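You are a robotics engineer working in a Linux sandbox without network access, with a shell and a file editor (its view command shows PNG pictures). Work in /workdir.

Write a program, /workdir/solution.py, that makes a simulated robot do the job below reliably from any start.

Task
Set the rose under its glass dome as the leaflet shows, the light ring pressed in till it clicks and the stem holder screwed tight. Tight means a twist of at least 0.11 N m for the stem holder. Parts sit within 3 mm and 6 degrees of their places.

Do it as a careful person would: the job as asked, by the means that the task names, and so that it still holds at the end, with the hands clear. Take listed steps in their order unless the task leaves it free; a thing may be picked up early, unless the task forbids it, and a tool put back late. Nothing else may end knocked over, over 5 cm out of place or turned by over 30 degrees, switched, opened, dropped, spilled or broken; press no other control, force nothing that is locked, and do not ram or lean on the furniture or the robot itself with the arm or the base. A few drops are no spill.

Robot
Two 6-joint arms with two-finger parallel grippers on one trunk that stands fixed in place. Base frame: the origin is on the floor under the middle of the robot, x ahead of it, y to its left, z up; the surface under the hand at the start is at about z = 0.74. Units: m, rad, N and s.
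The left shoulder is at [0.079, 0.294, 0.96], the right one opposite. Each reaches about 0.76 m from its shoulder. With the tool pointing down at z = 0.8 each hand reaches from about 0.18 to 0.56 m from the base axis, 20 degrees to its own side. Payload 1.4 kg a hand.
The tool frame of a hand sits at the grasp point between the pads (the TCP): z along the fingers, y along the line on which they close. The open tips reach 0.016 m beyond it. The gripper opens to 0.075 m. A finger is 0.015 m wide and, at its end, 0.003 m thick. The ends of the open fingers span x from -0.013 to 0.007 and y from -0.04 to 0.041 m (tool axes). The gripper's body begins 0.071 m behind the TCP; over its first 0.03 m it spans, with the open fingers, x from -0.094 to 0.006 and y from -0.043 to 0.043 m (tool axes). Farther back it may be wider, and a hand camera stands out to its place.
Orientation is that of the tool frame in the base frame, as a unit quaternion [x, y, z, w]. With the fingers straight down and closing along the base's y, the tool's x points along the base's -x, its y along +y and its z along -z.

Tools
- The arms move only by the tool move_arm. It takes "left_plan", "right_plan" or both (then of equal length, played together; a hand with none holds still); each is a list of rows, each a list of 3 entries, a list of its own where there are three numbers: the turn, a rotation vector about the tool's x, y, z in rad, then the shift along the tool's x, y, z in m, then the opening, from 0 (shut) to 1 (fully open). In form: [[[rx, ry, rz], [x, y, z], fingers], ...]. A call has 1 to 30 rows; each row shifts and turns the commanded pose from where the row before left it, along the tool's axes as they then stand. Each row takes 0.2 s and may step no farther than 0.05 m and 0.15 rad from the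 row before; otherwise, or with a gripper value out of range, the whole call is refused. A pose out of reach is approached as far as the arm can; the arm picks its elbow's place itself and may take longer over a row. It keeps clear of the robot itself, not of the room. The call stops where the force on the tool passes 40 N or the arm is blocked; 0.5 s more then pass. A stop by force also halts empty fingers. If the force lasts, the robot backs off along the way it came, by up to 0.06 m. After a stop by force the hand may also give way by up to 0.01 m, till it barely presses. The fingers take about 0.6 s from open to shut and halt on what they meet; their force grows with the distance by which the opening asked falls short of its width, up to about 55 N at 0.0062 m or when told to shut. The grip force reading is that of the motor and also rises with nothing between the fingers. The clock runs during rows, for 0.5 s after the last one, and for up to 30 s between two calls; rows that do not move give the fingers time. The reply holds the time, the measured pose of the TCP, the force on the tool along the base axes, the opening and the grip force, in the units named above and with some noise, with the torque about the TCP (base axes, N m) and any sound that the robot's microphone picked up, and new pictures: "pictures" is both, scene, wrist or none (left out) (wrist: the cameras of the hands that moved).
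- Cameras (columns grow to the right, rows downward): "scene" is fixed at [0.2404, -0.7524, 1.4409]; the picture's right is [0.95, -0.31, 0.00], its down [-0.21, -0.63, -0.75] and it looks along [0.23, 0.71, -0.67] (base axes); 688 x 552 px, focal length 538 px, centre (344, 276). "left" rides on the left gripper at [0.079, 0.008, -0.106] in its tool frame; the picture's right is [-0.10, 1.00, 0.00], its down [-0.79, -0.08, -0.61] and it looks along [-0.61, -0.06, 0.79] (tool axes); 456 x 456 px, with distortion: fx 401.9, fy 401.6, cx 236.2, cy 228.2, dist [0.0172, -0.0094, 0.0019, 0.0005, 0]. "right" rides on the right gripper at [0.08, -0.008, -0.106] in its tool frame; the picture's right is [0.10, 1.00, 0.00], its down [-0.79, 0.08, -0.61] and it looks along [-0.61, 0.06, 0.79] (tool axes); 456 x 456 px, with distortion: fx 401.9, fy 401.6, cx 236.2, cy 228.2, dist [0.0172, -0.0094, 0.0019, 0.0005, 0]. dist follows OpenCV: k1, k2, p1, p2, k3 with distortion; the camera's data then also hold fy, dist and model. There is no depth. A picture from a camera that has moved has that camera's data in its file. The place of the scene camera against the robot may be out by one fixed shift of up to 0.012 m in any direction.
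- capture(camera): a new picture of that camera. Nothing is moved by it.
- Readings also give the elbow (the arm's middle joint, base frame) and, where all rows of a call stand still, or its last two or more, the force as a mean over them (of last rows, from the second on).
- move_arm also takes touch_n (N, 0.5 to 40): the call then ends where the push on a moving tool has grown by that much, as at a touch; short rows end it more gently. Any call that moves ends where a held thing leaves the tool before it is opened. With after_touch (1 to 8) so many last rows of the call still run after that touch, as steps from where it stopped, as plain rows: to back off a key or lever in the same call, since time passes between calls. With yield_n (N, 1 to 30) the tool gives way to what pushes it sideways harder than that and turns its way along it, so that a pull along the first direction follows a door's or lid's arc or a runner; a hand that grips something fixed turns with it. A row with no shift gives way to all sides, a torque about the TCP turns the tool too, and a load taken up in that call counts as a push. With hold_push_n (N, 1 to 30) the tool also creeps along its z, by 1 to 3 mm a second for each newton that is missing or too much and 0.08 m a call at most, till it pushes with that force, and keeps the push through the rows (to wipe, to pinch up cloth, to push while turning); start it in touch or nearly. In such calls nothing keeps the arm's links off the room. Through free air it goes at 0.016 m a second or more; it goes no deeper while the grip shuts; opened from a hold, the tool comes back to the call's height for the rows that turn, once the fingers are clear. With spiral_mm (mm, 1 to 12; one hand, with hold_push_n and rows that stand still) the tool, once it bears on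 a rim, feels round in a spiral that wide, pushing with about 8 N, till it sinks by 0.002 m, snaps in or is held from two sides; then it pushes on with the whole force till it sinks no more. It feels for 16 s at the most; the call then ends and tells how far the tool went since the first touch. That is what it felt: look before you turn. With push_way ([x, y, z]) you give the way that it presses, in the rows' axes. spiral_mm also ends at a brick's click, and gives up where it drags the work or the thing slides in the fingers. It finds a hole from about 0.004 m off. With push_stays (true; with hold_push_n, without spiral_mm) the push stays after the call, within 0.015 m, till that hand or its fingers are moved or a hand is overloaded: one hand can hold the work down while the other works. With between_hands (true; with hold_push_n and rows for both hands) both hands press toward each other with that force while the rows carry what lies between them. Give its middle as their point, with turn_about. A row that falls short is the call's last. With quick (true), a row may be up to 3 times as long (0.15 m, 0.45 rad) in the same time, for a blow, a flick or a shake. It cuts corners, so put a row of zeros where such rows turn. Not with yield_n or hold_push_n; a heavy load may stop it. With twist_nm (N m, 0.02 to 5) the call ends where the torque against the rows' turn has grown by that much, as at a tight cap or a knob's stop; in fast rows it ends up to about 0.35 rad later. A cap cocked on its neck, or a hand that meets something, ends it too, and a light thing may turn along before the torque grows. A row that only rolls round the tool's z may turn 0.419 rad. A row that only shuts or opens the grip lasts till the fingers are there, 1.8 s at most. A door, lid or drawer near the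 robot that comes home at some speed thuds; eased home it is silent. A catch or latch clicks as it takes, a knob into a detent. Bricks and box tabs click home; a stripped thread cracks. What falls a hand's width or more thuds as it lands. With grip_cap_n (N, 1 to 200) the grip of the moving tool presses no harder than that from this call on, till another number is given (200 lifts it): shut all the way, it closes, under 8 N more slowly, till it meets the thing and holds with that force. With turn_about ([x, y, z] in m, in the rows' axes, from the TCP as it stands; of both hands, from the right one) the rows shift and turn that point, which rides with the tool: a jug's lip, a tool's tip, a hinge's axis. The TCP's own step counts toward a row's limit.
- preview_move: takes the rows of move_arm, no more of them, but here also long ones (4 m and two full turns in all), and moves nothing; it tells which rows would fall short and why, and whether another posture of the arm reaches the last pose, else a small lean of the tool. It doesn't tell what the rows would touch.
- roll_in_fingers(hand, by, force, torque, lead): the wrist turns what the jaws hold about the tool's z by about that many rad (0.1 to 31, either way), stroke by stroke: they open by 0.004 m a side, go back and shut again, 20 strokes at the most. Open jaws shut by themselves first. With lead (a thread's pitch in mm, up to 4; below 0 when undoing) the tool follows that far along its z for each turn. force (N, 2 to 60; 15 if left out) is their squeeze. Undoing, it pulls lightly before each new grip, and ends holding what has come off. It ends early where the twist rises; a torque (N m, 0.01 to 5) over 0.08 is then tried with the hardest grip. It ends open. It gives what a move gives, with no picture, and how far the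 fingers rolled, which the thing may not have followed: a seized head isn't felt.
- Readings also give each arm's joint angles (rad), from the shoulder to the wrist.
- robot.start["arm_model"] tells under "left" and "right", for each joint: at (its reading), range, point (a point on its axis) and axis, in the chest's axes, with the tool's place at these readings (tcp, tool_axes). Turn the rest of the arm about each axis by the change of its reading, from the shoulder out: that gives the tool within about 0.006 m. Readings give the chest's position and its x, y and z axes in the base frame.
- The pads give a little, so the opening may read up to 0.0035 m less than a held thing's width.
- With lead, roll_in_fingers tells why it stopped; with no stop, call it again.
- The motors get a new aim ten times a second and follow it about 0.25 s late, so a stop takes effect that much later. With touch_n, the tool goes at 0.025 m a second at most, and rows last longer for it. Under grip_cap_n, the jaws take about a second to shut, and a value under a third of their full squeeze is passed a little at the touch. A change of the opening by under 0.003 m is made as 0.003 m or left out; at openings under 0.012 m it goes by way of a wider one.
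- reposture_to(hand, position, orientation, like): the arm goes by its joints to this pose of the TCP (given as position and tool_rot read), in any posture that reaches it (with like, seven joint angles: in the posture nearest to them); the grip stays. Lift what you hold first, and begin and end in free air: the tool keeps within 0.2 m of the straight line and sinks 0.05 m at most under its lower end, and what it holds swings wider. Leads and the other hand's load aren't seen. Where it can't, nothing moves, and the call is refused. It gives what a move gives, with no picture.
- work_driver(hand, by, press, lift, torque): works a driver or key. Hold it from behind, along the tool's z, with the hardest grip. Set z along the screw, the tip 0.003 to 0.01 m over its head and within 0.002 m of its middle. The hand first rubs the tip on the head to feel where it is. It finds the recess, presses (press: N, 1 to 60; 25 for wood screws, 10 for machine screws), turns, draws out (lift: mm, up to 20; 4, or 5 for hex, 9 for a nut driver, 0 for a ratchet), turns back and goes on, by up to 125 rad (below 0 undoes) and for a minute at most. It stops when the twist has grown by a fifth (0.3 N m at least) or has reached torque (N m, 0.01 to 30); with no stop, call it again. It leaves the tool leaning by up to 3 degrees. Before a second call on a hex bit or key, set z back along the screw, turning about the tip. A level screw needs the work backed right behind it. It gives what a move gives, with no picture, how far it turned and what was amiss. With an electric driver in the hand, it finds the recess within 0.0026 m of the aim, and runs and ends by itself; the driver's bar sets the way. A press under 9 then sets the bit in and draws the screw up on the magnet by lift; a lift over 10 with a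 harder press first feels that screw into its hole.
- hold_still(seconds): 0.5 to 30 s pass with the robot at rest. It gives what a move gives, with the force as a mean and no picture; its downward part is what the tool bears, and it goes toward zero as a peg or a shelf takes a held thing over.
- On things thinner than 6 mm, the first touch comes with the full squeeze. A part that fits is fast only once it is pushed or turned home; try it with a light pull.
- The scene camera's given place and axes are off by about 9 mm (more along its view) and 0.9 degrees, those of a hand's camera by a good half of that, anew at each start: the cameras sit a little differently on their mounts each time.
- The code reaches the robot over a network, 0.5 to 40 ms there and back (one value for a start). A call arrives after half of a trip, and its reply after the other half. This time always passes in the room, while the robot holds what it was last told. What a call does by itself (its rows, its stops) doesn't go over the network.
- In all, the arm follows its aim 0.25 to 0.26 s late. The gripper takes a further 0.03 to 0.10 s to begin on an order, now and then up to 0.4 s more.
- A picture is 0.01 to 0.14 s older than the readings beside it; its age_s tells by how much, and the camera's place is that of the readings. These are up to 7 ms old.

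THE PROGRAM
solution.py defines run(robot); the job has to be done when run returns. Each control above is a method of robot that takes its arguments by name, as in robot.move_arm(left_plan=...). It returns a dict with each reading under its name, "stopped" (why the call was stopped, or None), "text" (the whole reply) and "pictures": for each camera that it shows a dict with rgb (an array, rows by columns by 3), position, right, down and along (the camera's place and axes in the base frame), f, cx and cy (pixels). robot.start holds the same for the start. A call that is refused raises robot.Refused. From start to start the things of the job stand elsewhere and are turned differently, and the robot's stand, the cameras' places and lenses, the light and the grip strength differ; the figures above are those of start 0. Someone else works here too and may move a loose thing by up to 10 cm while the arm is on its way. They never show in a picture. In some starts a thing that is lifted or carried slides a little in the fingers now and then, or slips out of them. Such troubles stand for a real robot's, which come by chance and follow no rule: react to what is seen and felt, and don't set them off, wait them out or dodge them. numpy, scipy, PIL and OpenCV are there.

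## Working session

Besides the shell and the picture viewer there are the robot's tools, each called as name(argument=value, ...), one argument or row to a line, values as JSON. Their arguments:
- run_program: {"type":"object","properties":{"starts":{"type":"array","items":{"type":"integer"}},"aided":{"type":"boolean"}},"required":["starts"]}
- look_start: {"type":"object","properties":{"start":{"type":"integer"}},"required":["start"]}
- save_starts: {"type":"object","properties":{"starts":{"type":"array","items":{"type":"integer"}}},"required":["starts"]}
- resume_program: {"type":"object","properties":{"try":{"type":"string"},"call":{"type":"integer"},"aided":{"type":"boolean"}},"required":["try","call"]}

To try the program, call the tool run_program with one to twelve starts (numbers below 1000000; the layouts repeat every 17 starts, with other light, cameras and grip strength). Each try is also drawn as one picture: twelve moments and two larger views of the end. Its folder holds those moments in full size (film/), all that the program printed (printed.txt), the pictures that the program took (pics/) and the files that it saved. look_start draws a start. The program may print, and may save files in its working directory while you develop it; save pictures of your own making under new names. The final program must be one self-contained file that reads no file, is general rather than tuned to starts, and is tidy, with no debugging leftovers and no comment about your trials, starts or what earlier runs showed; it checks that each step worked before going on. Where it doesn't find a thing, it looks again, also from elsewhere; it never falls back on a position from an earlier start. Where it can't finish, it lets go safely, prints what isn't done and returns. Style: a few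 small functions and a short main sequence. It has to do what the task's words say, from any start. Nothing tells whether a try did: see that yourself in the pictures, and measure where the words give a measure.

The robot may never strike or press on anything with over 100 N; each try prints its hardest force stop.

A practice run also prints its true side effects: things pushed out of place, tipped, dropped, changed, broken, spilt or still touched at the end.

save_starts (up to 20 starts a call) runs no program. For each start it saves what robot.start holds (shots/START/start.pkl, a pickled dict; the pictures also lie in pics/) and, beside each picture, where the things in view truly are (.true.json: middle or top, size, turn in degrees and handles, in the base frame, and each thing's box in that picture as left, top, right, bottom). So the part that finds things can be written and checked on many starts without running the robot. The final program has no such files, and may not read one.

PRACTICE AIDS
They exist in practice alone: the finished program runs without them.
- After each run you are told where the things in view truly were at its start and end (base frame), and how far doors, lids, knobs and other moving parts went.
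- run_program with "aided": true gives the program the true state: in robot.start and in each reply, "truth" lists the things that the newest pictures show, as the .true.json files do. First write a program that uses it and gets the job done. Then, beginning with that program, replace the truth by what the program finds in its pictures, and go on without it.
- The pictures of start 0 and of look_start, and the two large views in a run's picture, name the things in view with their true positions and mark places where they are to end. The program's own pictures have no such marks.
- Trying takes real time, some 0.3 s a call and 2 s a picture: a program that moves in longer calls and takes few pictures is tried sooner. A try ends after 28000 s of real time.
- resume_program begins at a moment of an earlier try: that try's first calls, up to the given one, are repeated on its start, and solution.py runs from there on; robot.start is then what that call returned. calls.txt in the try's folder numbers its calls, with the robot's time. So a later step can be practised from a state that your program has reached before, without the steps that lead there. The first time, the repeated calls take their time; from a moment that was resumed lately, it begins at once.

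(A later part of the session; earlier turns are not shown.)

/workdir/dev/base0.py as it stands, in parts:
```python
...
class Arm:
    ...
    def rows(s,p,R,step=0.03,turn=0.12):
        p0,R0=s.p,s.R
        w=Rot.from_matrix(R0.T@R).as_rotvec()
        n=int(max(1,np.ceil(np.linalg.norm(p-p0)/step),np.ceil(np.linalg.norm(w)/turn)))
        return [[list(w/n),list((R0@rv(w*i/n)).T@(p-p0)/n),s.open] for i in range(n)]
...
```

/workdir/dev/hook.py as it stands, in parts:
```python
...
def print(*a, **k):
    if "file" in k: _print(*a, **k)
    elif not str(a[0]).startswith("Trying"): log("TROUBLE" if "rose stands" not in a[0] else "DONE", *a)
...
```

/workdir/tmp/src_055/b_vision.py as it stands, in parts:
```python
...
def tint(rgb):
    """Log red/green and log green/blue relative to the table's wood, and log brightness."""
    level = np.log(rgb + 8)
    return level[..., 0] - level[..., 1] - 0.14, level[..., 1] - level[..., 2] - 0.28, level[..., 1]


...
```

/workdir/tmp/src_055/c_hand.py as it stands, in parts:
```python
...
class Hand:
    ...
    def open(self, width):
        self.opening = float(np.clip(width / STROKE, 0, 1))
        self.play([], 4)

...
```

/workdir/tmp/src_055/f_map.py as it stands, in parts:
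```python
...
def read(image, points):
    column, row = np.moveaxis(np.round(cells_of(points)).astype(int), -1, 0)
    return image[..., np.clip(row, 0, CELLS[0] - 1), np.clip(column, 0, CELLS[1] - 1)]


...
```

```bash
cd /workdir; cat src/b_vision.py; sed -n 1,233p src/d_shapes.py | sed -n '95,233p'
```

```text
# ---------------------------------------------------------------- pictures

def tint(rgb):
    """Log red/green and log green/blue relative to the table's wood, and log brightness."""
    level = np.log(rgb + 8)
    return level[..., 0] - level[..., 1] - 0.14, level[..., 1] - level[..., 2] - 0.28, level[..., 1]


def balanced(rgb):
    """The picture, smoothed and rid of the camera's colour cast where it shows enough of the table."""
    rgb = cv2.GaussianBlur(rgb.astype(np.float32), (0, 0), 0.7)
    a, b, l = tint(rgb[::4, ::4])
    wood = (np.abs(a) < 0.12) & (np.abs(b) < 0.12) & (l > 4.9)
    if wood.sum() > 500:
        rgb *= np.exp([-np.median(a[wood]), 0, np.median(b[wood])]).astype(np.float32)
    return rgb


# For each material: a score that is high on it, and the score at which it begins.
MATERIALS = {
    "brass": (lambda a, b, l: b + 2 * np.minimum(a, 0) - 2 * np.maximum(a - 0.35, 0), 0.36),
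    "green": (lambda a, b, l: 0.15 * np.minimum(b, 0.8) - a, 0.22),
    "red": (lambda a, b, l: a - 0.5 * b, 0.4),
    "marble": (lambda a, b, l: -b - np.maximum(4.4 - l, 0), 0.1),
    "black": (lambda a, b, l: 0.5 * (4.6 - l) - np.hypot(a + 0.14, b + 0.28), -0.08),
    "finger": (lambda a, b, l: 5 - l, 0.5),
    "hole": (lambda a, b, l: 5 - l, 0.7),
    "oak": (lambda a, b, l: 1.5 * a + 0.25 * (5.2 - l), 0.14),
    "glass": (lambda a, b, l: -l, None),
    "table": (lambda a, b, l: -np.maximum(np.hypot(a, b), 0.2 * (5.3 - l)), -0.08),
    "wood": (lambda a, b, l: -np.hypot(a - 0.05, 0.7 * (b - 0.11)), -0.17),
}


def sample(image, uv):
    """An image's values at some points between its pixels."""
    flat = uv.reshape(-1, 2).astype(np.float32)
    rows = np.resize(flat, (len(flat) // 256 + 1, 256, 2))
    values = cv2.remap(image, rows, None, cv2.INTER_LINEAR, borderMode=cv2.BORDER_REPLICATE)
    return values.reshape(-1, *image.shape[2:])[:len(flat)].reshape(uv.shape[:-1] + image.shape[2:])


def fill(image, points, value):
    cv2.fillConvexPoly(image, cv2.convexHull(np.round(np.clip(points, -2e4, 2e4)).astype(np.int32)), value)


def disc(radius):
    return cv2.getStructuringElement(cv2.MORPH_ELLIPSE, (2 * radius + 1,) * 2)


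class View:
    """One picture of a hand camera, with the state of both arms when it was taken."""

    def __init__(self, hand, picture):
        self.hand, self.q, self.width = hand, hand.q, hand.width
        self.arms = [(arm, arm.q, arm.width) for arm in (hand, hand.other)]
        self.focal = np.array([picture["f"], picture.get("fy", picture["f"])])
        self.centre = np.array([picture["cx"], picture["cy"]]) - 0.5
        self.lens = np.array(picture.get("dist", np.zeros(5)), float)
        self.rgb, self.masks, self.solids = balanced(picture["rgb"]), {}, []
        self.place()

    def place(self):
        """Put the camera where the present calibration has it, and mask the robot."""
        self.pose = self.hand.camera(self.q)
        self.clear = np.ones(self.rgb.shape[:2], np.uint8)
        self.clear[int(self.project(apply(self.hand.frames(self.q)[6], (7e-3, 0, -0.062)))[1]):] = 0
        for arm, q, width in self.arms:
            pieces = [apply(arm.frames(q)[6], finger) for finger in both_fingers(FINGER, width)]
            if arm is not self.hand:
                pieces += [centre + radius * BALL for centre, radius in zip(*arm.balls(q, width)) if radius > 0.0095]
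            for piece in pieces:
                if ((piece - self.pose[:3, 3]) @ self.pose[:3, 2]).min() > 0.02:
                    fill(self.clear, self.project(piece), 0)
        self.clear = cv2.erode(self.clear, disc(2), borderValue=0)

    def pixels(self, points):
        """Pixels of points that are given in the camera's frame."""
        xy = points[..., :2] / np.maximum(points[..., 2:], 1e-3)
        x, y = xy[..., 0], xy[..., 1]
        r = np.minimum(x * x + y * y, 1.5)
        k1, k2, p1, p2 = self.lens[:4]
        skew = np.stack([2 * p1 * x * y + p2 * (r + 2 * x * x), p1 * (r + 2 * y * y) + 2 * p2 * x * y], -1)
        return (xy * (1 + k1 * r + k2 * r * r)[..., None] + skew) * self.focal + self.centre

    def project(self, points):
        return self.pixels((points - self.pose[:3, 3]) @ self.pose[:3, :3])

    def sees(self, uv):
        return sample(self.clear, uv) > 0

    def on_level(self, uv, z):
        """The point at height z that is seen at a pixel."""
        ray = self.pose[:3, :3] @ np.r_[(uv - self.centre) / self.focal, 1]
        return self.pose[:3, 3] + ray * (z - self.pose[2, 3]) / min(ray[2], -0.02)

    def shows(self, material):
        """A mask of the pixels that have a material's colour."""
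        if material not in self.masks:
            score, threshold = MATERIALS[material]
            if material == "hole":
                ground = tint(cv2.medianBlur(np.clip(self.rgb, 0, 255).astype(np.uint8), 21).astype(np.float32))
                threshold = np.where(MATERIALS["oak"][0](*ground) > 0.03, score(*ground) + 0.5, np.inf)
            self.masks[material] = (score(*tint(self.rgb)) > threshold).astype(np.uint8)
        return self.masks[material]


# ---------------------------------------------------------------- fitting shapes to pictures

def outline(view, C, corners, gap):
    """Points along the outline of a convex piece at pose C in the camera, with their normals."""
    uv = view.pixels(apply(C, corners))
    first = cv2.convexHull(uv.astype(np.float32), returnPoints=False).ravel()
    second = np.roll(first, -1)
    edge = uv[second] - uv[first]
    length = norm(edge, axis=1) + 1e-9
    run = np.r_[0, np.cumsum(length)]
    along = np.arange(gap / 2, run[-1], max(gap, run[-1] / 200))
    k = np.searchsorted(run, along) - 1
    share = ((along - run[k]) / length[k])[:, None]
    points = corners[first[k]] * (1 - share) + corners[second[k]] * share
    return points, np.c_[edge[k, 1], -edge[k, 0]] / length[k, None]


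def find_edges(view, uv, normal, material, reach):
    """Offsets along the normals at which the material ends, and which of them are sound."""
    score, threshold = MATERIALS[material]
    t = np.arange(-reach - 3, reach + 3.1, 0.5)
    profile = score(*tint(sample(view.rgb, uv[:, None] + normal[:, None] * t[:, None])))
    if threshold is not None:
        profile = np.clip(profile, threshold - 0.4, threshold + 0.4)
    fall = (profile[:, :-6] - profile[:, 6:]) * np.exp(-0.35 * (t[3:-3] / reach) ** 2)
    rough = t[6:-6][fall[:, 3:-3].argmax(1)]
    across = uv[:, None] + normal[:, None] * (rough[:, None] + np.arange(-3, 3.1, 0.5))[..., None]
    colours = sample(view.rgb, across)
    inner, outer = colours[:, :2].mean(1), colours[:, -2:].mean(1)
    jump = (inner - outer)[:, None]
    cover = np.clip(((colours - outer[:, None]) * jump).sum(-1) / ((jump ** 2).sum(-1) + 1), 0, 1)
    within, beyond = score(*tint(inner)), score(*tint(outer))
    sound = view.sees(across).all(1) & (within - beyond > 0.08)
    if material in ("black", "oak", "hole"):
        sound &= within > threshold - 0.25
    elif material != "glass":
        sound &= (within > threshold) & (beyond < threshold)
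    if material == "marble":
        sound &= (tint(outer)[1] < 0.2) & (tint(outer)[2] > 4.4)
    return rough + cover.sum(1) / 2 - 3.25, sound


def find_lines(view, uv, normal, width, reach):
    """Offsets along the normals of a dark line on a pale ground, and which of them are sound."""
    def green(offsets):
        return sample(view.rgb, uv[:, None] + normal[:, None] * offsets[..., None])[..., 1] + 8

    t = np.tile(np.arange(-reach, reach + 0.1, 0.5), (len(uv), 1))
    side = width[:, None] + 1.5
    depth = np.minimum(green(t + side), green(t - side)) * 3 / (green(t) + green(t + side / 4) + green(t - side / 4))
    rough = t[0][depth.argmax(1)]
    across = rough[:, None] + np.linspace(-1, 1, 25) * (side + 0.5)
    level = green(across)
    dip = np.clip(1 - level / np.linspace(level[:, 0], level[:, -1], 25).T, 0, 1)
    dip = np.clip(dip / (dip.max(1, keepdims=True) + 1e-6) - 0.3, 0, 0.4) + 1e-9
    yellow = tint(sample(view.rgb, uv[:, None] + normal[:, None] * across[..., None]))[1].max(1)
    sound = (depth.max(1) > 1.2) & (level[:, [0, -1]].min(1) > 83) & (yellow < 0.2)
    return (dip * across).sum(1) / dip.sum(1), sound & view.sees(uv + normal * rough[:, None])


def outside(uv, hulls):
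    """Which pixels lie clear of some convex polygons."""
    clear = np.ones(len(uv), bool)
    for hull in hulls:
        near = ((uv > hull.min((0, 1)) - 2) & (uv < hull.max((0, 1)) + 2)).all(1) & clear
        clear[near] = [cv2.pointPolygonTest(hull, p, True) < -1.5 for p in uv[near].tolist()]
    return clear


def match_shape(view, T, shape, reach, behind=()):
    """A shape's visible outline points, their normals, where the picture has them, which of them
    are sound, and how many points the whole outline has.

    A shape is a list of convex pieces, each with its material. `behind` lists solids that may hide it.
    """
    C = inv(view.pose) @ T
    shape = shape if C[2, 3] > 0.05 else []
    hulls = [(kind, corners, cv2.convexHull(view.pixels(apply(C, corners)).astype(np.float32)))
             for kind, corners in shape]
    covers = [cv2.convexHull(view.project(solid).astype(np.float32)) for solid in behind]
    found, total = [(np.zeros((0, 3)), np.zeros((0, 2)), np.zeros((0, 2)), np.zeros(0, bool))], 1
    for material, corners in shape:
        points, normal = outline(view, C, corners, 2.5)
        uv = view.pixels(apply(C, points))
        kin = ("red", "green") if material in ("red", "green") else (material,)
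        bare = outside(uv, [hull for kind, other, hull in hulls if kind in kin and other is not corners])
        total += bare.sum()
        bare &= view.sees(uv)
        bare[bare] = outside(uv[bare], covers)
        points, normal, uv = points[bare], normal[bare], uv[bare]
        if not len(uv):
            continue
        if material == "groove":
            width = np.abs(((view.pixels(apply(C, points * (1.06, 1.06, 1))) - uv) * normal).sum(1))
            offset, sound = find_lines(view, uv, normal, width, reach)
        else:
            offset, sound = find_edges(view, uv, normal, material, reach + 3 * (material == "red"))
        found.append((points, normal * (0.35 if material == "red" else 1), uv + normal * offset[:, None], sound))
    return [np.concatenate(column) for column in zip(*found)] + [total]


class Fit:
    """The pose at which a shape best matches some views.

    `spread` is how far the true pose may be from the guess, in mm and degrees along the guess's axes;
    `give` is a strain that the shape may be under, to either side.
    `whole` is the part of the outline that is in sight, `share` the part of that which the pictures
    confirm, `count` the number of such points. `free` is the pose with little regard to the guess.
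    """

    def __init__(self, views, shape, guess, spread, reaches=(10, 6, 4, 3), behind=(), give=0):
        def strained(x):
            return guess @ nudge(x) @ (np.eye(4) + x[6] * give)

        prior = np.diag(np.r_[np.array(spread[:3]) / 1000, radians(spread[3:]), 1] ** -2.0)
        x = np.zeros(7)
        for reach in reaches:
            matches = [match_shape(view, strained(x), shape, reach, behind) for view in views]
            for _ in range(3):
                poses = np.array([strained(x + step) for step in 1e-5 * np.eye(8, 7, -1)])
                misses = np.concatenate([((view.project(apply(poses, points[ok])) - target[ok]) * normal[ok]).sum(-1)
                                         for view, (points, normal, target, ok, _) in zip(views, matches)], -1)
                miss, slope = misses[0], (misses[1:] - misses[0]).T / 1e-5
                weight = 0.5 / (1 + (miss / max(0.7, reach / 3)) ** 2)
                information, pull = slope.T @ (slope * weight[:, None]), slope.T @ (weight * miss)
                self.free = guess @ nudge(x - np.linalg.solve(information + prior / 9, pull + prior @ x / 9))
                x = x - np.linalg.solve(information + prior, pull + prior @ x)
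            if not len(miss):
                break
        visible = sum(len(match[0]) for match in matches)
        self.pose, self.information, self.count = guess @ nudge(x), information[:6, :6], int((np.abs(miss) < 1.5).sum())
        self.share, self.whole = self.count / max(1, visible), visible / sum(match[4] for match in matches)
        self.drawn = strained(x)


        Thing("plinth", [("marble", lathe((68, 4), (68, 26), (66.8, 27.3), n=72)),
                         ("groove", lathe((46.65, 26.8), n=72)),
                         ("brass", block((-23.3, 23.3), (-60.4, -51.7), (27.3, 35.7))),
                         ("brass", lathe((2.6, 30), (2.6, 52.5), (1.6, 53.5), n=16))], Rest(upright, 360), mark=2),
        Thing("dome", [("brass", lathe((10.6, 151.9), (10.6, 162.4), (6.9, 165))),
                       ("brass", lathe((10.5, 137.4), (10.5, 141.4))), ("brass", lathe((4.6, 141), (4.6, 152), n=16)),
                       ("glass", lathe((47.85, 0), *cap, n=48))],
              Rest(upright, 0), Rest(at(z=0.04785) @ over @ at(z=-0.152), 360, 0)),
        Thing("ring", [("black", lathe((29.1, 0), (29.1, 11.8), n=48))], Rest(upright, 0)),
        Thing("moss", [("green", lathe((18.9, 0), (18.9, 20.1), (15.2, 24)))],
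              Rest(upright, 0), Rest(at(z=0.0189) @ over @ at(z=-0.012), 360, 0.5)),
        Thing("sprig", [("green", lathe((10.5, 0), (10.5, 14.8)))]
              + [("green", leaf(x, y)) for x in (1, -1) for y in (1, -1)], Rest(upright, 180)),
        Thing("rose", [("red", lathe(*bloom, n=24)), ("green", lathe((1, 0), (2.5, 3), (3, 36), n=16)),
                       ("green", lathe((3, 36), (7, 44), (10, 49), n=16))],
              Rest(at(z=0.021) @ over @ at(z=-0.065), 360), Rest(at(z=0.0205) @ ry(radians(73)) @ at(z=-0.065), 360, 0),
              Rest(at(z=0.085) @ over @ over, 0, 0), mark=1),
        Thing("holder", [("brass", lathe((12.9, 0), (12.9, 10.7))), ("brass", lathe((6.8, 10.7), (6.8, 33.9)))],
              Rest(at(z=0.0118) @ ry(radians(104.5)) @ at(z=-0.014), 360), Rest(upright, 0)),
        Thing("plate", [("brass", np.vstack([block((-half, half), (-1.5, 1.5), (z,)) for half, z in plate]))],
              Rest(at(z=0.012), 180, 1, [("oak", block((-35, 35), (-25, 25), (0, 20)))]),
              Rest(upright, 180, 0.9), Rest(at(z=0.0015) @ over @ rz(-np.pi / 2) @ at(z=-0.0135), 360, 0.3)),
        Thing("rose block", [("hole", lathe((4, 30), n=12)), ("oak", block((-30, 30), (-30, 30), (0, 30)))],
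              Rest(upright, 90))]
    return {thing.name: thing for thing in things}


def flat_tops(thing, others):
    """The solids that a thing may have fallen on: its stand, the plinth and the block."""
    tops = [solid for other in [thing, *others] for solid in other.stand_solids()]
    return tops + [other.solids()[other.name != "plinth"] for other in others if other.name in ("plinth", "rose block")]


def floor_at(point, tops):
    """The height of what lies under a point: one of some tops, or the table."""
    return max([TABLE] + [top[:, 2].max() for top in tops if cv2.pointPolygonTest(
        cv2.convexHull(top[:, :2].astype(np.float32)), point[:2].tolist(), False) > 0])


def blobs(view, shape, floor):
    """Points on a floor at which a patch of a shape's colour has about the right size."""
    material = shape[0][0]
    corners = np.vstack([corners for kind, corners in shape if kind == material])
    mask = cv2.morphologyEx(view.shows(material), cv2.MORPH_CLOSE, disc(2)) * view.clear
    _, _, stats, centres = cv2.connectedComponentsWithStats(mask)
    for area, uv in zip(stats[1:, 4], centres[1:]):
        point = np.r_[view.on_level(uv, floor + corners[:, 2].mean())[:2], floor]
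        if area > 10 and norm(point - view.pose[:3, 3]) < 0.6 and norm(point[:2]) < 0.9:
            outlines = view.project(apply(at(*point) @ rz(around(45)[:4]), corners)).astype(np.float32)
            areas = [cv2.contourArea(cv2.convexHull(points)) for points in outlines]
            if 0.2 * min(areas) < area < 1.7 * max(areas):
                yield point


def coloured(view, T, material, corners, inset=0.2):
    """How much of the inside of a piece shows its colour; what is out of sight counts for less than half."""
    inner = corners[::len(corners) // 20 + 1] * (1 - inset) + corners.mean(0) * inset
    uv = view.project(apply(T, inner))
    return np.where(view.sees(uv), sample(view.shows(material), uv), 0.4).mean(-1)


def rough_spot(view, thing, rest, point):
    """The spot near a point at which the inside of a thing best falls on its colours; in doubt, as it faced before."""
    shifts = np.linspace(-0.25, 0.25, 5) * thing.radius
    x, y, yaw = combinations(shifts, shifts, radians(np.arange(0, max(rest.period, 1), 10)))
    spots = at(*point) @ at(x, y) @ rz(yaw)
    score = sum(coloured(view, spots, *piece) for piece in thing.lying(rest) if piece[0] not in ("groove", "glass"))
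    return spots[(score - np.hypot(x, y) + 0.02 * np.cos(yaw - heading(thing.pose[:3, 0]))).argmax()]


def candidates(view, thing, others):
    """Places at which a view has the colour of a thing; one that was lost may have fallen over or on something."""
    tops = flat_tops(thing, others) if thing.lost else []
    loose = [other for other in others if not other.carrier]
    for rest in (rest for rest in thing.rests if rest.merit == 1 or thing.lost):
        for floor in {TABLE, *(top[:, 2].max() for top in tops if not rest.stand)}:
            for point in blobs(view, thing.lying(rest), floor):
                taken = any(norm(other.pose[:3, 3] - point) < 0.8 * other.radius for other in loose)
                if floor > TABLE and floor == floor_at(point, tops) or floor == TABLE and not taken:
                    yield rest, point


def fit_lying(view, thing, others, spot, rest, slack):
    """Fit a thing that rests near a spot, behind or under other things; slack is how far off the camera may be (mm)."""
    near = norm(spot[:2, 3] - view.pose[:2, 3])
    hiding = [solid for other in others if other.name != "dome" for solid in other.solids()
              if (norm(solid[:, :2].mean(0) - view.pose[:2, 3]) < near or other.carrier is thing)
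              and solid[:, 2].max() > spot[2, 3] + 0.001]
    spread = (10 + slack, 10 + slack, slack, slack / 4, slack / 4, 12 if rest.period else 0.01)
    return Fit([view], thing.lying(rest), spot, spread, (14, 10, 6, 4, 3), hiding)


def confirms(fit):
    return fit.share > 0.55 and fit.count > 20 and fit.whole > 0.3


def fit_places(view, thing, others, slack):
    """The fit in a view of each place at which a thing may be, old or new."""
    fits = {place: fit_lying(view, thing, others, place.spot, place.rest, slack) for place in thing.places}
    for rest, point in candidates(view, thing, others):
        if not thing.lost and any(confirms(fit) and fit.share > 0.9 and norm(fit.pose[:3, 3] - point) < thing.radius
                                  for fit in fits.values()):
            continue
        spot = rough_spot(view, thing, rest, point)
        for yaw in (0, np.pi) if rest.merit < 1 and rest.period == 360 else (0,):
            fit = fit_lying(view, thing, others, spot @ rz(yaw), rest, slack)
            new = Place(level(fit.pose, point[2]), rest)
            same = [place for place in fits if place.rest is rest and alike(place, new.spot, slack)]
            if confirms(fit) and (not same or fit.count > fits[same[0]].count):
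                fits[same[0] if same else new] = fit
    return fits


def track(view, thing, others, slack=2.0):
    """Weigh a thing's possible places by a view; tells whether it confirms the likeliest."""
    fits = fit_places(view, thing, others, slack)
    for place, fit in fits.items():
        rivals = [rival for rival in fits.values() if norm(rival.pose[:2, 3] - fit.pose[:2, 3]) < thing.radius]
        if confirms(fit) and all(fit.count * fit.share > 0.97 * rival.count * rival.share for rival in rivals):
            plain = not thing.mark or coloured(view, fit.pose, *thing.lying(place.rest)[thing.mark], 0.4) > 0.58
            place.belief = max(place.belief, min(place.belief + fit.count * fit.share ** 3, 300 if plain else SURE))
            place.sightings.append(Sighting(view, fit, thing.radius))
            if plain or place.belief <= SURE:
                place.spot = level(fit.pose, place.spot[2, 3])
        elif fit.whole > 0.6:
            place.belief *= 0.25 if fit.share < 0.4 else 0.7
    ranked = sorted((place for place in fits if place.belief > 3), key=lambda place: -place.belief)
    thing.places = [place for k, place in enumerate(ranked)
                    if not any(better.rest is place.rest and alike(better, place.spot, 0) for better in ranked[:k])]
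    if thing.known:
        thing.last_seen, thing.home = thing.pose, thing.place if thing.place.rest.stand else thing.home
    return bool(thing.places) and confirms(fits[thing.place])


def alike(place, spot, slack):
    """Whether a spot is the same as a place, but for the error of the camera."""
    period = radians(place.rest.period or 1)
    turned = (heading(spot[:3, 0]) - heading(place.spot[:3, 0]) + period / 2) % period - period / 2
    return norm(spot[:3, 3] - place.spot[:3, 3]) < 0.014 + slack * 0.002 and abs(turned) < 0.3
```

```bash
cd /workdir; python - <<'E'
import glob,cv2,numpy as np
f=sorted(glob.glob('runs/065_start110/pics/*_left.png'))[1:31]
ims=[cv2.putText(cv2.resize(cv2.imread(x),(228,228)),x.split('/')[-1][:3],(2,14),0,.5,(0,255,255),1) for x in f]
cv2.imwrite('tmp/a.png',np.vstack([np.hstack(ims[i:i+6]) for i in range(0,30,6)]))
E
cat dev/off.py
```

```text
"""Offline helpers: exec the sources, rebuild kept views."""
import sys,glob,pickle,time; sys.path.insert(0,'/workdir')
exec(''.join(open(f).read() for f in sorted(glob.glob('/workdir/src/*.py'))))
from tools import load,truth,save,sheet,zoom
np.set_printoptions(precision=2,suppress=True,linewidth=180)
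class FakeRobot:
    def __init__(s,start=0): s.start=load(start%17)
def pair(r):
    H={n:Hand(r,n) for n in('left','right')}; H['left'].other,H['right'].other=H['right'],H['left']; return H
def kept(path,hands=None,trim=True):
    o=pickle.load(open(path,'rb'))
    hands=hands or pair(FakeRobot()); h=hands[o['name']]
    h.other.q,h.other.width=o.get('other',(np.array([.6*h.other.side,-.3,.4,-.1,0,0]),.075))
    if trim and 'other_trim' in o: h.other.trim=o['other_trim'].copy()
    h.q,h.width=o['q'],o['width']
    if trim: h.trim=o['trim'].copy()
    v=View(h,o['picture']); v.raw=o['picture']['rgb']; v.truth=o['truth']; v.o=o
    return v
def mm(T):
    v=step_of(T); return np.r_[v[:3]*1e3,np.degrees(v[3:])]
def crop(v,centre,half,k,draw=(),flip=True):
    """Zoomed crop round a world point; draw: list of (pixels, colour)."""
    c=np.round(v.project(np.array(centre,float))).astype(int) if len(centre)==3 else np.array(centre)
    M=np.array([[k,0,-(c[0]-half)*k],[0,k,-(c[1]-half)*k]],float)
    im=cv2.warpAffine(v.raw,M,(int(2*half*k),int(2*half*k)),flags=cv2.INTER_CUBIC)
    for uv,col in draw:
        for p in np.atleast_2d(uv)@M[:,:2].T+M[:,2]:
            if np.abs(p).max()<5000: cv2.circle(im,(int(round(p[0])),int(round(p[1]))),1,col,-1 if k>3 else 0)
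    return np.ascontiguousarray(im[::-1,::-1]) if flip else im
def overlay(v,T,shape,reach=3):
    pts,n,tg,ok,_=match_shape(v,T,shape,reach); uv=v.project(apply(T,pts))
    return [(uv[ok],(0,255,255)),(uv[~ok],(255,0,255))]
def survey(s,run='007'):
    d=f'/workdir/runs/{run}_start{s}'; T,start=pickle.load(open(d+'/truth.pkl','rb')); trims,place=pickle.load(open(d+'/trim.pkl','rb'))
    r=FakeRobot(); r.start=start; hands=pair(r)
    for n in hands: hands[n].trim=trims[n]
    fs=[f for p in ('sl','cl','sr','cr') for f in sorted(glob.glob(d+f'/{p}[0-9].pkl'))]
    return [kept(f,hands,False) for f in fs],T,np.r_[np.array(place[:2])-T['marble plinth']['centre'][:2],0]
def best_views(vs,P,n=3):
    """Views that show the points clear of the fingers, nearest first."""
    out=[]
    for v in vs:
        uv=v.project(P)
        if v.sees(uv).all(): out.append((norm(v.pose[:3,3]-P.mean(0)),v))
    return [v for d,v in sorted(out,key=lambda x:x[0])[:n]]
_h=open('/workdir/dev/hook.py').read()
exec(_h[_h.index('TRUE ='):_h.index('SPY = [None]')]); exec(_h[_h.index('def thaw'):_h.index('def report')])
def views_of(run,bench=None,last=9999):
    """All kept views of a run; with a bench, under its trims."""
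    fs=[f for f in sorted(glob.glob(f'/workdir/runs/{run}/v0*.pkl')+glob.glob(f'/workdir/runs/{run}/v[1-9]*.pkl')) if int(f[-8:-4])<=last]; out=[]
    for f in fs:
        H=pair(FakeRobot())
        if bench:
            for h in bench.hands: H[h.name].trim=h.trim
        v=kept(f,H,not bench); v.n=int(f[-8:-4]); out.append(v)
    return out
```

View /workdir/tmp/a.png

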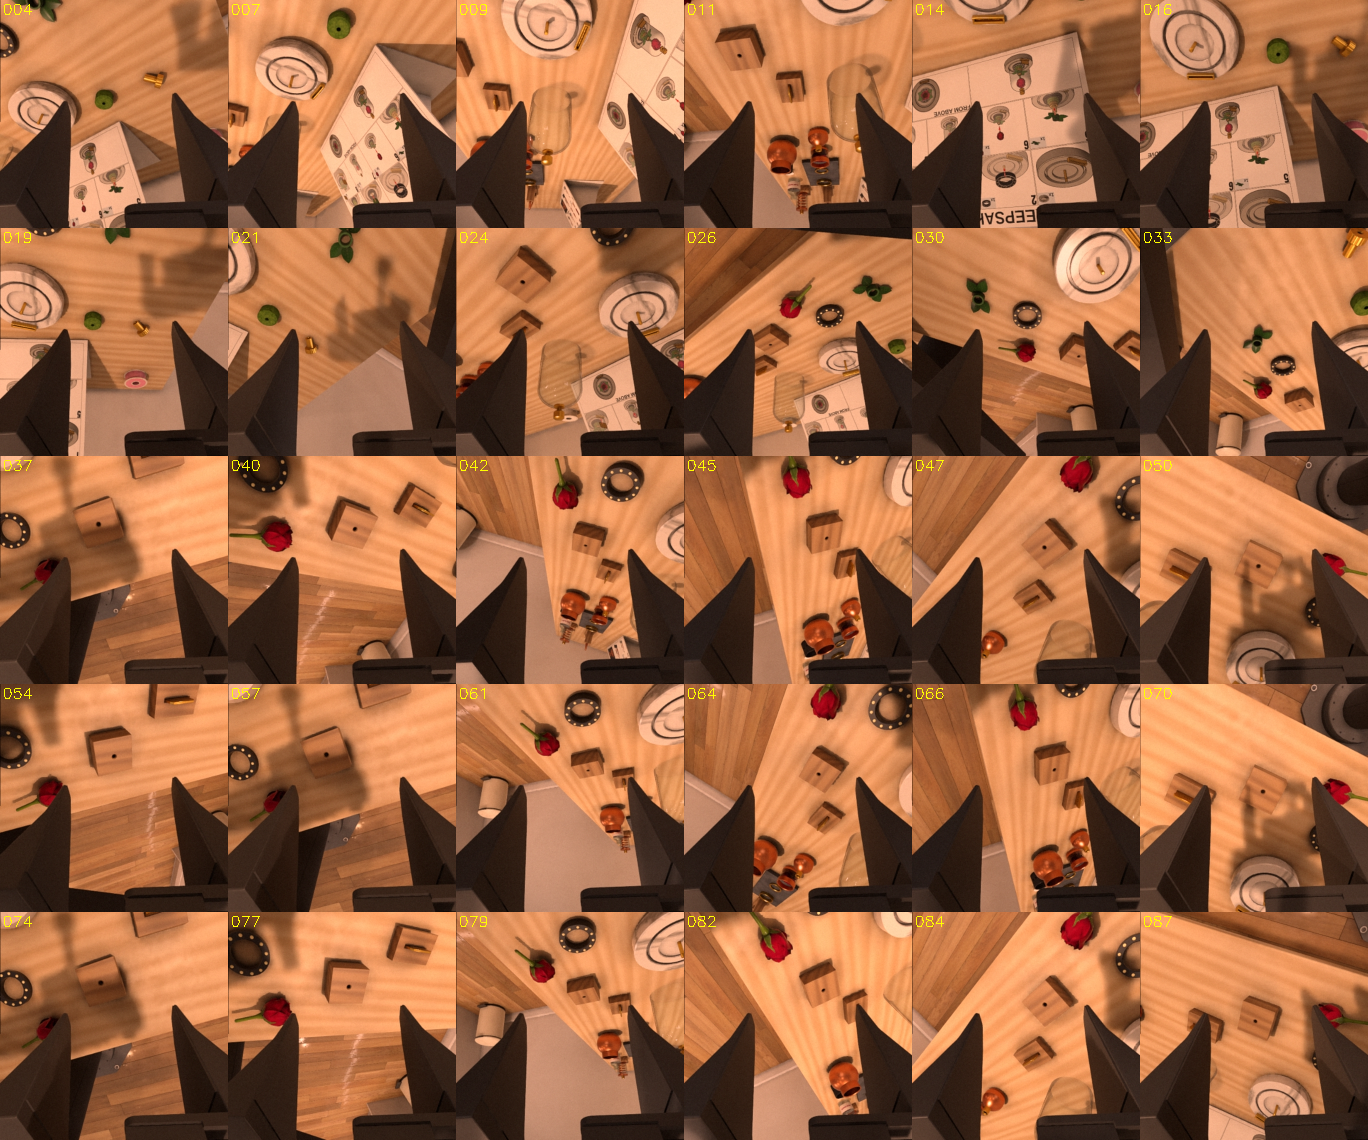

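```bash
cd /workdir; sed -n 1,95p src/d_shapes.py
```

```text
# ---------------------------------------------------------------- the things on the table

SURE = 40  # the belief above which a thing counts as found


def leaf(x_side, y_side):
    """Corners of one of the sprig's four leaves."""
    base, tip = np.array([9.4, 4.1, 1.6]), np.array([35.7, 15.9, 6.2])
    widths = ((0, 0.3), (0.15, 0.75), (0.38, 1), (0.6, 0.85), (0.8, 0.48), (1, 0))
    return np.array([base + (tip - base) * along + np.multiply(edge, wide) for along, wide in widths
                     for edge in ((-4.2, 9.4, 1.8), (4.2, -9.4, 1.8))]) * (x_side, y_side, 1) / 1000


# A way in which a thing can lie on the table: its pose, the turn about the vertical after which it
# looks the same again (degrees), how good it is for putting the thing down, and what it stands in.
# Rests with a merit under 1 are those that a thing comes to by falling.
Rest = namedtuple("Rest", "pose period merit stand", defaults=(1, []))


class Place:
    """A spot where a thing may be, how sure that is, and the sightings of it."""

    def __init__(self, spot, rest, belief=0.0):
        self.spot, self.rest, self.belief, self.sightings = spot, rest, belief, []


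class Thing:
    """Something that is recognised by its shape; the first piece's material is what it is sought by.

    A loose thing has `places`; one that is held or built in has a `carrier` and a pose `offset` from it.
    `home` is the place of its stand, if it has one; `mark` is the piece that tells which way it faces.
    """

    def __init__(self, name, shape, *rests, mark=None):
        self.name, self.shape, self.rests, self.mark = name, shape, rests, mark
        self.places, self.carrier, self.offset, self.home = [], None, None, None
        self.last_seen, self.lost = at(0.45, 0, TABLE), False
        self.grip, self.fitter, self.tries, self.done = None, None, Counter(), False
        self.corners = np.vstack([corners for _, corners in shape])
        lying = np.vstack([corners for _, corners in self.lying(rests[0])])
        self.radius, self.height = norm(lying[:, :2], axis=1).max(), lying[:, 2].max()

    @property
    def place(self):
        return max(self.places, key=lambda place: place.belief, default=None)

    @property
    def known(self):
        rivals = [place.belief for place in self.places if self.lost and place is not self.place]
        return bool(self.carrier or self.places and self.place.belief > max([SURE, *np.multiply(rivals, 1.5)]))

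    @property
    def pose(self):
        if self.carrier:
            return self.carrier.pose @ self.offset
        return self.place.spot @ self.place.rest.pose if self.places else self.last_seen

    @property
    def seated(self):
        """Whether it is on the plinth or in its stand."""
        return isinstance(self.carrier, Thing) or bool(self.places and self.place.rest.stand)

    def forget(self):
        """Count it as lost, to be searched for."""
        self.last_seen, self.carrier, self.places, self.lost = self.pose, None, [], True

    def in_sight(self, sunk):
        """The shape, less the foot if that is sunk in a stand or a slot."""
        foot = 0.008 if sunk and self.rests[0].stand else 0
        return [(material, np.maximum(corners, (-1, -1, foot))) for material, corners in self.shape]

    def lying(self, rest):
        """The shape as it rests on the table."""
        return [(material, apply(rest.pose, corners)) for material, corners in self.in_sight(rest.stand)] + rest.stand

    def solids(self):
        return [apply(self.pose, corners) for _, corners in self.shape]

    def stand_solids(self):
        return [apply(self.home.spot, corners) for _, corners in self.home.rest.stand] if self.home else []


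def level(T, floor=TABLE):
    """The pose on a floor that lies under T and faces the same way."""
    return at(T[0, 3], T[1, 3], floor) @ rz(heading(T[:3, 0]))


def make_things():
    """The parts with their measures, and the small block that stands among them."""
    upright, over = np.eye(4), ry(np.pi / 2)
    cap = [(47.85 * np.cos(a), 99.6 + 41.6 * np.sin(a)) for a in np.linspace(0, 1.4, 7)]
    bloom = (8.7, 47), (16, 51), (19.9, 57), (21.3, 64), (19.4, 72), (16.6, 79), (9.7, 84)
    plate = (18.5, 0), (20, 2), (20, 22), (16, 27)
    things = [
        Thing("plinth", [("marble", lathe((68, 4), (68, 26), (66.8, 27.3), n=72)),
```

```bash
cd /workdir; cat > tmp/cast.py <<'E'
exec(open('/workdir/dev/off.py').read())
import os
seen=set(); rows=[]
for d in sorted(glob.glob('runs/0[0-9]*_start*'),reverse=True):
    s=int(d.split('start')[-1])
    if s in seen: continue
    ok=False
    for cam in ('left','right'):
        fs=sorted(glob.glob(f'{d}/pics/*_{cam}.png'))[1:13]
        if len(fs)<12 or int(fs[0].split('/')[-1].split('_')[0])>120: continue
        A=[];F=[]
        for f in fs:
            rgb=cv2.GaussianBlur(cv2.imread(f)[...,::-1].astype(np.float32),(0,0),0.7)
            a,b,l=tint(rgb[:400:4,::4]); A.append(np.c_[a.ravel(),b.ravel(),l.ravel(),rgb[:400:4,::4,0].ravel()])
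            F.append(rgb[380:420,20:70].reshape(-1,3))
        A=np.vstack(A); top=A[(A[:,2]>np.percentile(A[:,2],55))&(A[:,2]<np.percentile(A[:,2],90))]
        F=np.vstack(F).mean(0)
        rows.append((s,cam,*np.median(top,0),*tint(F))); ok=True
    if ok: seen.add(s)
pickle.dump(rows,open('tmp/cast.pkl','wb'))
R=np.array([r[2:] for r in rows]); print(len(R)); print(np.percentile(R,[0,2,10,50,90,98,100],axis=0))
for r in sorted(rows,key=lambda r:-np.hypot(r[2],r[3]))[:14]: print(r[:2],np.array(r[2:]))
E
time python tmp/cast.py
```

```text
157
[[ -0.14  -0.23   4.84 146.73  -0.18  -0.28   3.46]
 [ -0.09  -0.2    4.99 159.04  -0.17  -0.27   3.6 ]
 [ -0.04  -0.06   5.05 166.96  -0.14  -0.26   3.67]
 [ -0.    -0.01   5.14 186.24  -0.1   -0.22   3.81]
 [  0.03   0.03   5.24 209.78  -0.06  -0.18   4.12]
 [  0.07   0.06   5.31 224.69  -0.02  -0.15   4.34]
 [  0.28   0.15   5.41 250.84   0.2   -0.05   4.61]]
(110, 'left') [  0.28   0.15   5.02 221.04   0.2   -0.05   3.61]
(103, 'left') [ -0.14  -0.23   5.21 180.94  -0.17  -0.27   4.08]
(67, 'left') [ -0.13  -0.22   5.16 173.06  -0.14  -0.24   4.5 ]
(92, 'left') [ -0.11  -0.22   5.1  164.97  -0.13  -0.26   3.99]
(58, 'left') [ -0.08  -0.2    5.18 186.54  -0.1   -0.23   4.33]
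(35, 'left') [ -0.08  -0.2    5.08 168.36  -0.12  -0.27   3.75]
(41, 'left') [ -0.08  -0.19   5.09 169.84  -0.1   -0.23   4.13]
(109, 'left') [ -0.09  -0.19   5.18 185.57  -0.11  -0.23   3.88]
(7, 'left') [ -0.08  -0.19   5.03 158.23  -0.1   -0.22   4.24]
(16, 'left') [ -0.02  -0.16   5.12 182.83  -0.04  -0.2    3.67]
(69, 'left') [ -0.05  -0.08   5.12 169.17  -0.17  -0.28   3.81]
(101, 'left') [ -0.02  -0.09   5.16 182.34  -0.12  -0.25   4.07]
(63, 'left') [ -0.06  -0.06   5.25 193.17  -0.16  -0.26   4.61]
(42, 'right') [  0.06   0.06   5.06 182.02  -0.01  -0.14   3.84]
real	0m23.721s
user	0m19.135s
sys	0m1.838s
```

View /workdir/runs/065_start106/film.png

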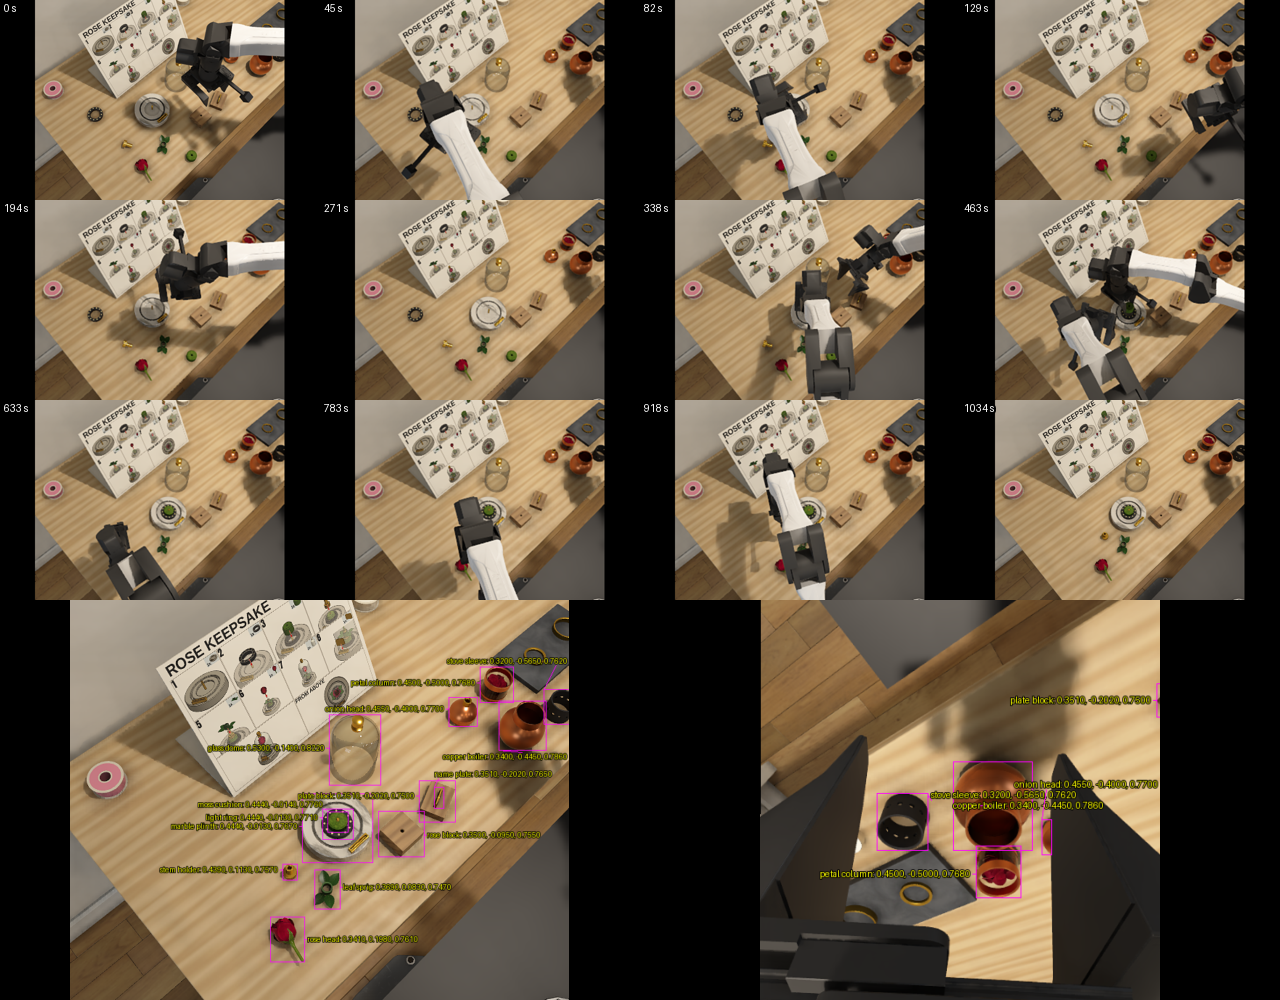

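save_starts(
  starts=[500,501,502,503,504,505,506,507,508,509,510,511,512,513,514,515,516,517,518,519],
)

```text
shots/500: start.pkl, pics/000_scene.true.json, pics/000_right.true.json, pics/000_left.true.json
shots/501: start.pkl, pics/000_scene.true.json, pics/000_right.true.json, pics/000_left.true.json
shots/502: start.pkl, pics/000_scene.true.json, pics/000_right.true.json, pics/000_left.true.json
shots/503: start.pkl, pics/000_scene.true.json, pics/000_right.true.json, pics/000_left.true.json
shots/504: start.pkl, pics/000_scene.true.json, pics/000_right.true.json, pics/000_left.true.json
shots/505: start.pkl, pics/000_scene.true.json, pics/000_right.true.json, pics/000_left.true.json
shots/506: start.pkl, pics/000_scene.true.json, pics/000_right.true.json, pics/000_left.true.json
shots/507: start.pkl, pics/000_scene.true.json, pics/000_right.true.json, pics/000_left.true.json
shots/508: start.pkl, pics/000_scene.true.json, pics/000_right.true.json, pics/000_left.true.json
shots/509: start.pkl, pics/000_scene.true.json, pics/000_right.true.json, pics/000_left.true.json
shots/510: start.pkl, pics/000_scene.true.json, pics/000_right.true.json, pics/000_left.true.json
shots/511: start.pkl, pics/000_scene.true.json, pics/000_right.true.json, pics/000_left.true.json
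shots/512: start.pkl, pics/000_scene.true.json, pics/000_right.true.json, pics/000_left.true.json
shots/513: start.pkl, pics/000_scene.true.json, pics/000_right.true.json, pics/000_left.true.json
shots/514: start.pkl, pics/000_scene.true.json, pics/000_right.true.json, pics/000_left.true.json
shots/515: start.pkl, pics/000_scene.true.json, pics/000_right.true.json, pics/000_left.true.json
shots/516: start.pkl, pics/000_scene.true.json, pics/000_right.true.json, pics/000_left.true.json
shots/517: start.pkl, pics/000_scene.true.json, pics/000_right.true.json, pics/000_left.true.json
shots/518: start.pkl, pics/000_scene.true.json, pics/000_right.true.json, pics/000_left.true.json
shots/519: start.pkl, pics/000_scene.true.json, pics/000_right.true.json, pics/000_left.true.json
```

```bash
cd /workdir; ls shots | wc -l; ls shots/500 shots/500/pics
```

```text
37
shots/500:
pics
start.pkl

shots/500/pics:
000_left.json
000_left.png
000_left.true.json
000_right.json
000_right.png
000_right.true.json
000_scene.json
000_scene.png
000_scene.true.json
```

save_starts(
  starts=[520,521,522,523,524,525,526,527,528,529,530,531,532,533,534,535,536,537,538,539],
)

```text
shots/520: start.pkl, pics/000_scene.true.json, pics/000_right.true.json, pics/000_left.true.json
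shots/521: start.pkl, pics/000_scene.true.json, pics/000_right.true.json, pics/000_left.true.json
shots/522: start.pkl, pics/000_scene.true.json, pics/000_right.true.json, pics/000_left.true.json
shots/523: start.pkl, pics/000_scene.true.json, pics/000_right.true.json, pics/000_left.true.json
shots/524: start.pkl, pics/000_scene.true.json, pics/000_right.true.json, pics/000_left.true.json
shots/525: start.pkl, pics/000_scene.true.json, pics/000_right.true.json, pics/000_left.true.json
shots/526: start.pkl, pics/000_scene.true.json, pics/000_right.true.json, pics/000_left.true.json
shots/527: start.pkl, pics/000_scene.true.json, pics/000_right.true.json, pics/000_left.true.json
shots/528: start.pkl, pics/000_scene.true.json, pics/000_right.true.json, pics/000_left.true.json
shots/529: start.pkl, pics/000_scene.true.json, pics/000_right.true.json, pics/000_left.true.json
shots/530: start.pkl, pics/000_scene.true.json, pics/000_right.true.json, pics/000_left.true.json
shots/531: start.pkl, pics/000_scene.true.json, pics/000_right.true.json, pics/000_left.true.json
shots/532: start.pkl, pics/000_scene.true.json, pics/000_right.true.json, pics/000_left.true.json
shots/533: start.pkl, pics/000_scene.true.json, pics/000_right.true.json, pics/000_left.true.json
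shots/534: start.pkl, pics/000_scene.true.json, pics/000_right.true.json, pics/000_left.true.json
shots/535: start.pkl, pics/000_scene.true.json, pics/000_right.true.json, pics/000_left.true.json
shots/536: start.pkl, pics/000_scene.true.json, pics/000_right.true.json, pics/000_left.true.json
shots/537: start.pkl, pics/000_scene.true.json, pics/000_right.true.json, pics/000_left.true.json
shots/538: start.pkl, pics/000_scene.true.json, pics/000_right.true.json, pics/000_left.true.json
shots/539: start.pkl, pics/000_scene.true.json, pics/000_right.true.json, pics/000_left.true.json
```

save_starts(
  starts=[540,541,542,543,544,545,546,547,548,549,550,551,552,553,554,555,556,557,558,559],
)

```text
shots/540: start.pkl, pics/000_scene.true.json, pics/000_right.true.json, pics/000_left.true.json
shots/541: start.pkl, pics/000_scene.true.json, pics/000_right.true.json, pics/000_left.true.json
shots/542: start.pkl, pics/000_scene.true.json, pics/000_right.true.json, pics/000_left.true.json
shots/543: start.pkl, pics/000_scene.true.json, pics/000_right.true.json, pics/000_left.true.json
shots/544: start.pkl, pics/000_scene.true.json, pics/000_right.true.json, pics/000_left.true.json
shots/545: start.pkl, pics/000_scene.true.json, pics/000_right.true.json, pics/000_left.true.json
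shots/546: start.pkl, pics/000_scene.true.json, pics/000_right.true.json, pics/000_left.true.json
shots/547: start.pkl, pics/000_scene.true.json, pics/000_right.true.json, pics/000_left.true.json
shots/548: start.pkl, pics/000_scene.true.json, pics/000_right.true.json, pics/000_left.true.json
shots/549: start.pkl, pics/000_scene.true.json, pics/000_right.true.json, pics/000_left.true.json
shots/550: start.pkl, pics/000_scene.true.json, pics/000_right.true.json, pics/000_left.true.json
shots/551: start.pkl, pics/000_scene.true.json, pics/000_right.true.json, pics/000_left.true.json
shots/552: start.pkl, pics/000_scene.true.json, pics/000_right.true.json, pics/000_left.true.json
shots/553: start.pkl, pics/000_scene.true.json, pics/000_right.true.json, pics/000_left.true.json
shots/554: start.pkl, pics/000_scene.true.json, pics/000_right.true.json, pics/000_left.true.json
shots/555: start.pkl, pics/000_scene.true.json, pics/000_right.true.json, pics/000_left.true.json
shots/556: start.pkl, pics/000_scene.true.json, pics/000_right.true.json, pics/000_left.true.json
shots/557: start.pkl, pics/000_scene.true.json, pics/000_right.true.json, pics/000_left.true.json
shots/558: start.pkl, pics/000_scene.true.json, pics/000_right.true.json, pics/000_left.true.json
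shots/559: start.pkl, pics/000_scene.true.json, pics/000_right.true.json, pics/000_left.true.json
```

save_starts(
  starts=[560,561,562,563,564,565,566,567,568,569,570,571,572,573,574,575,576,577,578,579],
)

```text
shots/560: start.pkl, pics/000_scene.true.json, pics/000_right.true.json, pics/000_left.true.json
shots/561: start.pkl, pics/000_scene.true.json, pics/000_right.true.json, pics/000_left.true.json
shots/562: start.pkl, pics/000_scene.true.json, pics/000_right.true.json, pics/000_left.true.json
shots/563: start.pkl, pics/000_scene.true.json, pics/000_right.true.json, pics/000_left.true.json
shots/564: start.pkl, pics/000_scene.true.json, pics/000_right.true.json, pics/000_left.true.json
shots/565: start.pkl, pics/000_scene.true.json, pics/000_right.true.json, pics/000_left.true.json
shots/566: start.pkl, pics/000_scene.true.json, pics/000_right.true.json, pics/000_left.true.json
shots/567: start.pkl, pics/000_scene.true.json, pics/000_right.true.json, pics/000_left.true.json
shots/568: start.pkl, pics/000_scene.true.json, pics/000_right.true.json, pics/000_left.true.json
shots/569: start.pkl, pics/000_scene.true.json, pics/000_right.true.json, pics/000_left.true.json
shots/570: start.pkl, pics/000_scene.true.json, pics/000_right.true.json, pics/000_left.true.json
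shots/571: start.pkl, pics/000_scene.true.json, pics/000_right.true.json, pics/000_left.true.json
shots/572: start.pkl, pics/000_scene.true.json, pics/000_right.true.json, pics/000_left.true.json
shots/573: start.pkl, pics/000_scene.true.json, pics/000_right.true.json, pics/000_left.true.json
shots/574: start.pkl, pics/000_scene.true.json, pics/000_right.true.json, pics/000_left.true.json
shots/575: start.pkl, pics/000_scene.true.json, pics/000_right.true.json, pics/000_left.true.json
shots/576: start.pkl, pics/000_scene.true.json, pics/000_right.true.json, pics/000_left.true.json
shots/577: start.pkl, pics/000_scene.true.json, pics/000_right.true.json, pics/000_left.true.json
shots/578: start.pkl, pics/000_scene.true.json, pics/000_right.true.json, pics/000_left.true.json
shots/579: start.pkl, pics/000_scene.true.json, pics/000_right.true.json, pics/000_left.true.json
```

save_starts(
  starts=[580,581,582,583,584,585,586,587,588,589,590,591,592,593,594,595,596,597,598,599],
)

```text
shots/580: start.pkl, pics/000_scene.true.json, pics/000_right.true.json, pics/000_left.true.json
shots/581: start.pkl, pics/000_scene.true.json, pics/000_right.true.json, pics/000_left.true.json
shots/582: start.pkl, pics/000_scene.true.json, pics/000_right.true.json, pics/000_left.true.json
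shots/583: start.pkl, pics/000_scene.true.json, pics/000_right.true.json, pics/000_left.true.json
shots/584: start.pkl, pics/000_scene.true.json, pics/000_right.true.json, pics/000_left.true.json
shots/585: start.pkl, pics/000_scene.true.json, pics/000_right.true.json, pics/000_left.true.json
shots/586: start.pkl, pics/000_scene.true.json, pics/000_right.true.json, pics/000_left.true.json
shots/587: start.pkl, pics/000_scene.true.json, pics/000_right.true.json, pics/000_left.true.json
shots/588: start.pkl, pics/000_scene.true.json, pics/000_right.true.json, pics/000_left.true.json
shots/589: start.pkl, pics/000_scene.true.json, pics/000_right.true.json, pics/000_left.true.json
shots/590: start.pkl, pics/000_scene.true.json, pics/000_right.true.json, pics/000_left.true.json
shots/591: start.pkl, pics/000_scene.true.json, pics/000_right.true.json, pics/000_left.true.json
shots/592: start.pkl, pics/000_scene.true.json, pics/000_right.true.json, pics/000_left.true.json
shots/593: start.pkl, pics/000_scene.true.json, pics/000_right.true.json, pics/000_left.true.json
shots/594: start.pkl, pics/000_scene.true.json, pics/000_right.true.json, pics/000_left.true.json
shots/595: start.pkl, pics/000_scene.true.json, pics/000_right.true.json, pics/000_left.true.json
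shots/596: start.pkl, pics/000_scene.true.json, pics/000_right.true.json, pics/000_left.true.json
shots/597: start.pkl, pics/000_scene.true.json, pics/000_right.true.json, pics/000_left.true.json
shots/598: start.pkl, pics/000_scene.true.json, pics/000_right.true.json, pics/000_left.true.json
shots/599: start.pkl, pics/000_scene.true.json, pics/000_right.true.json, pics/000_left.true.json
```

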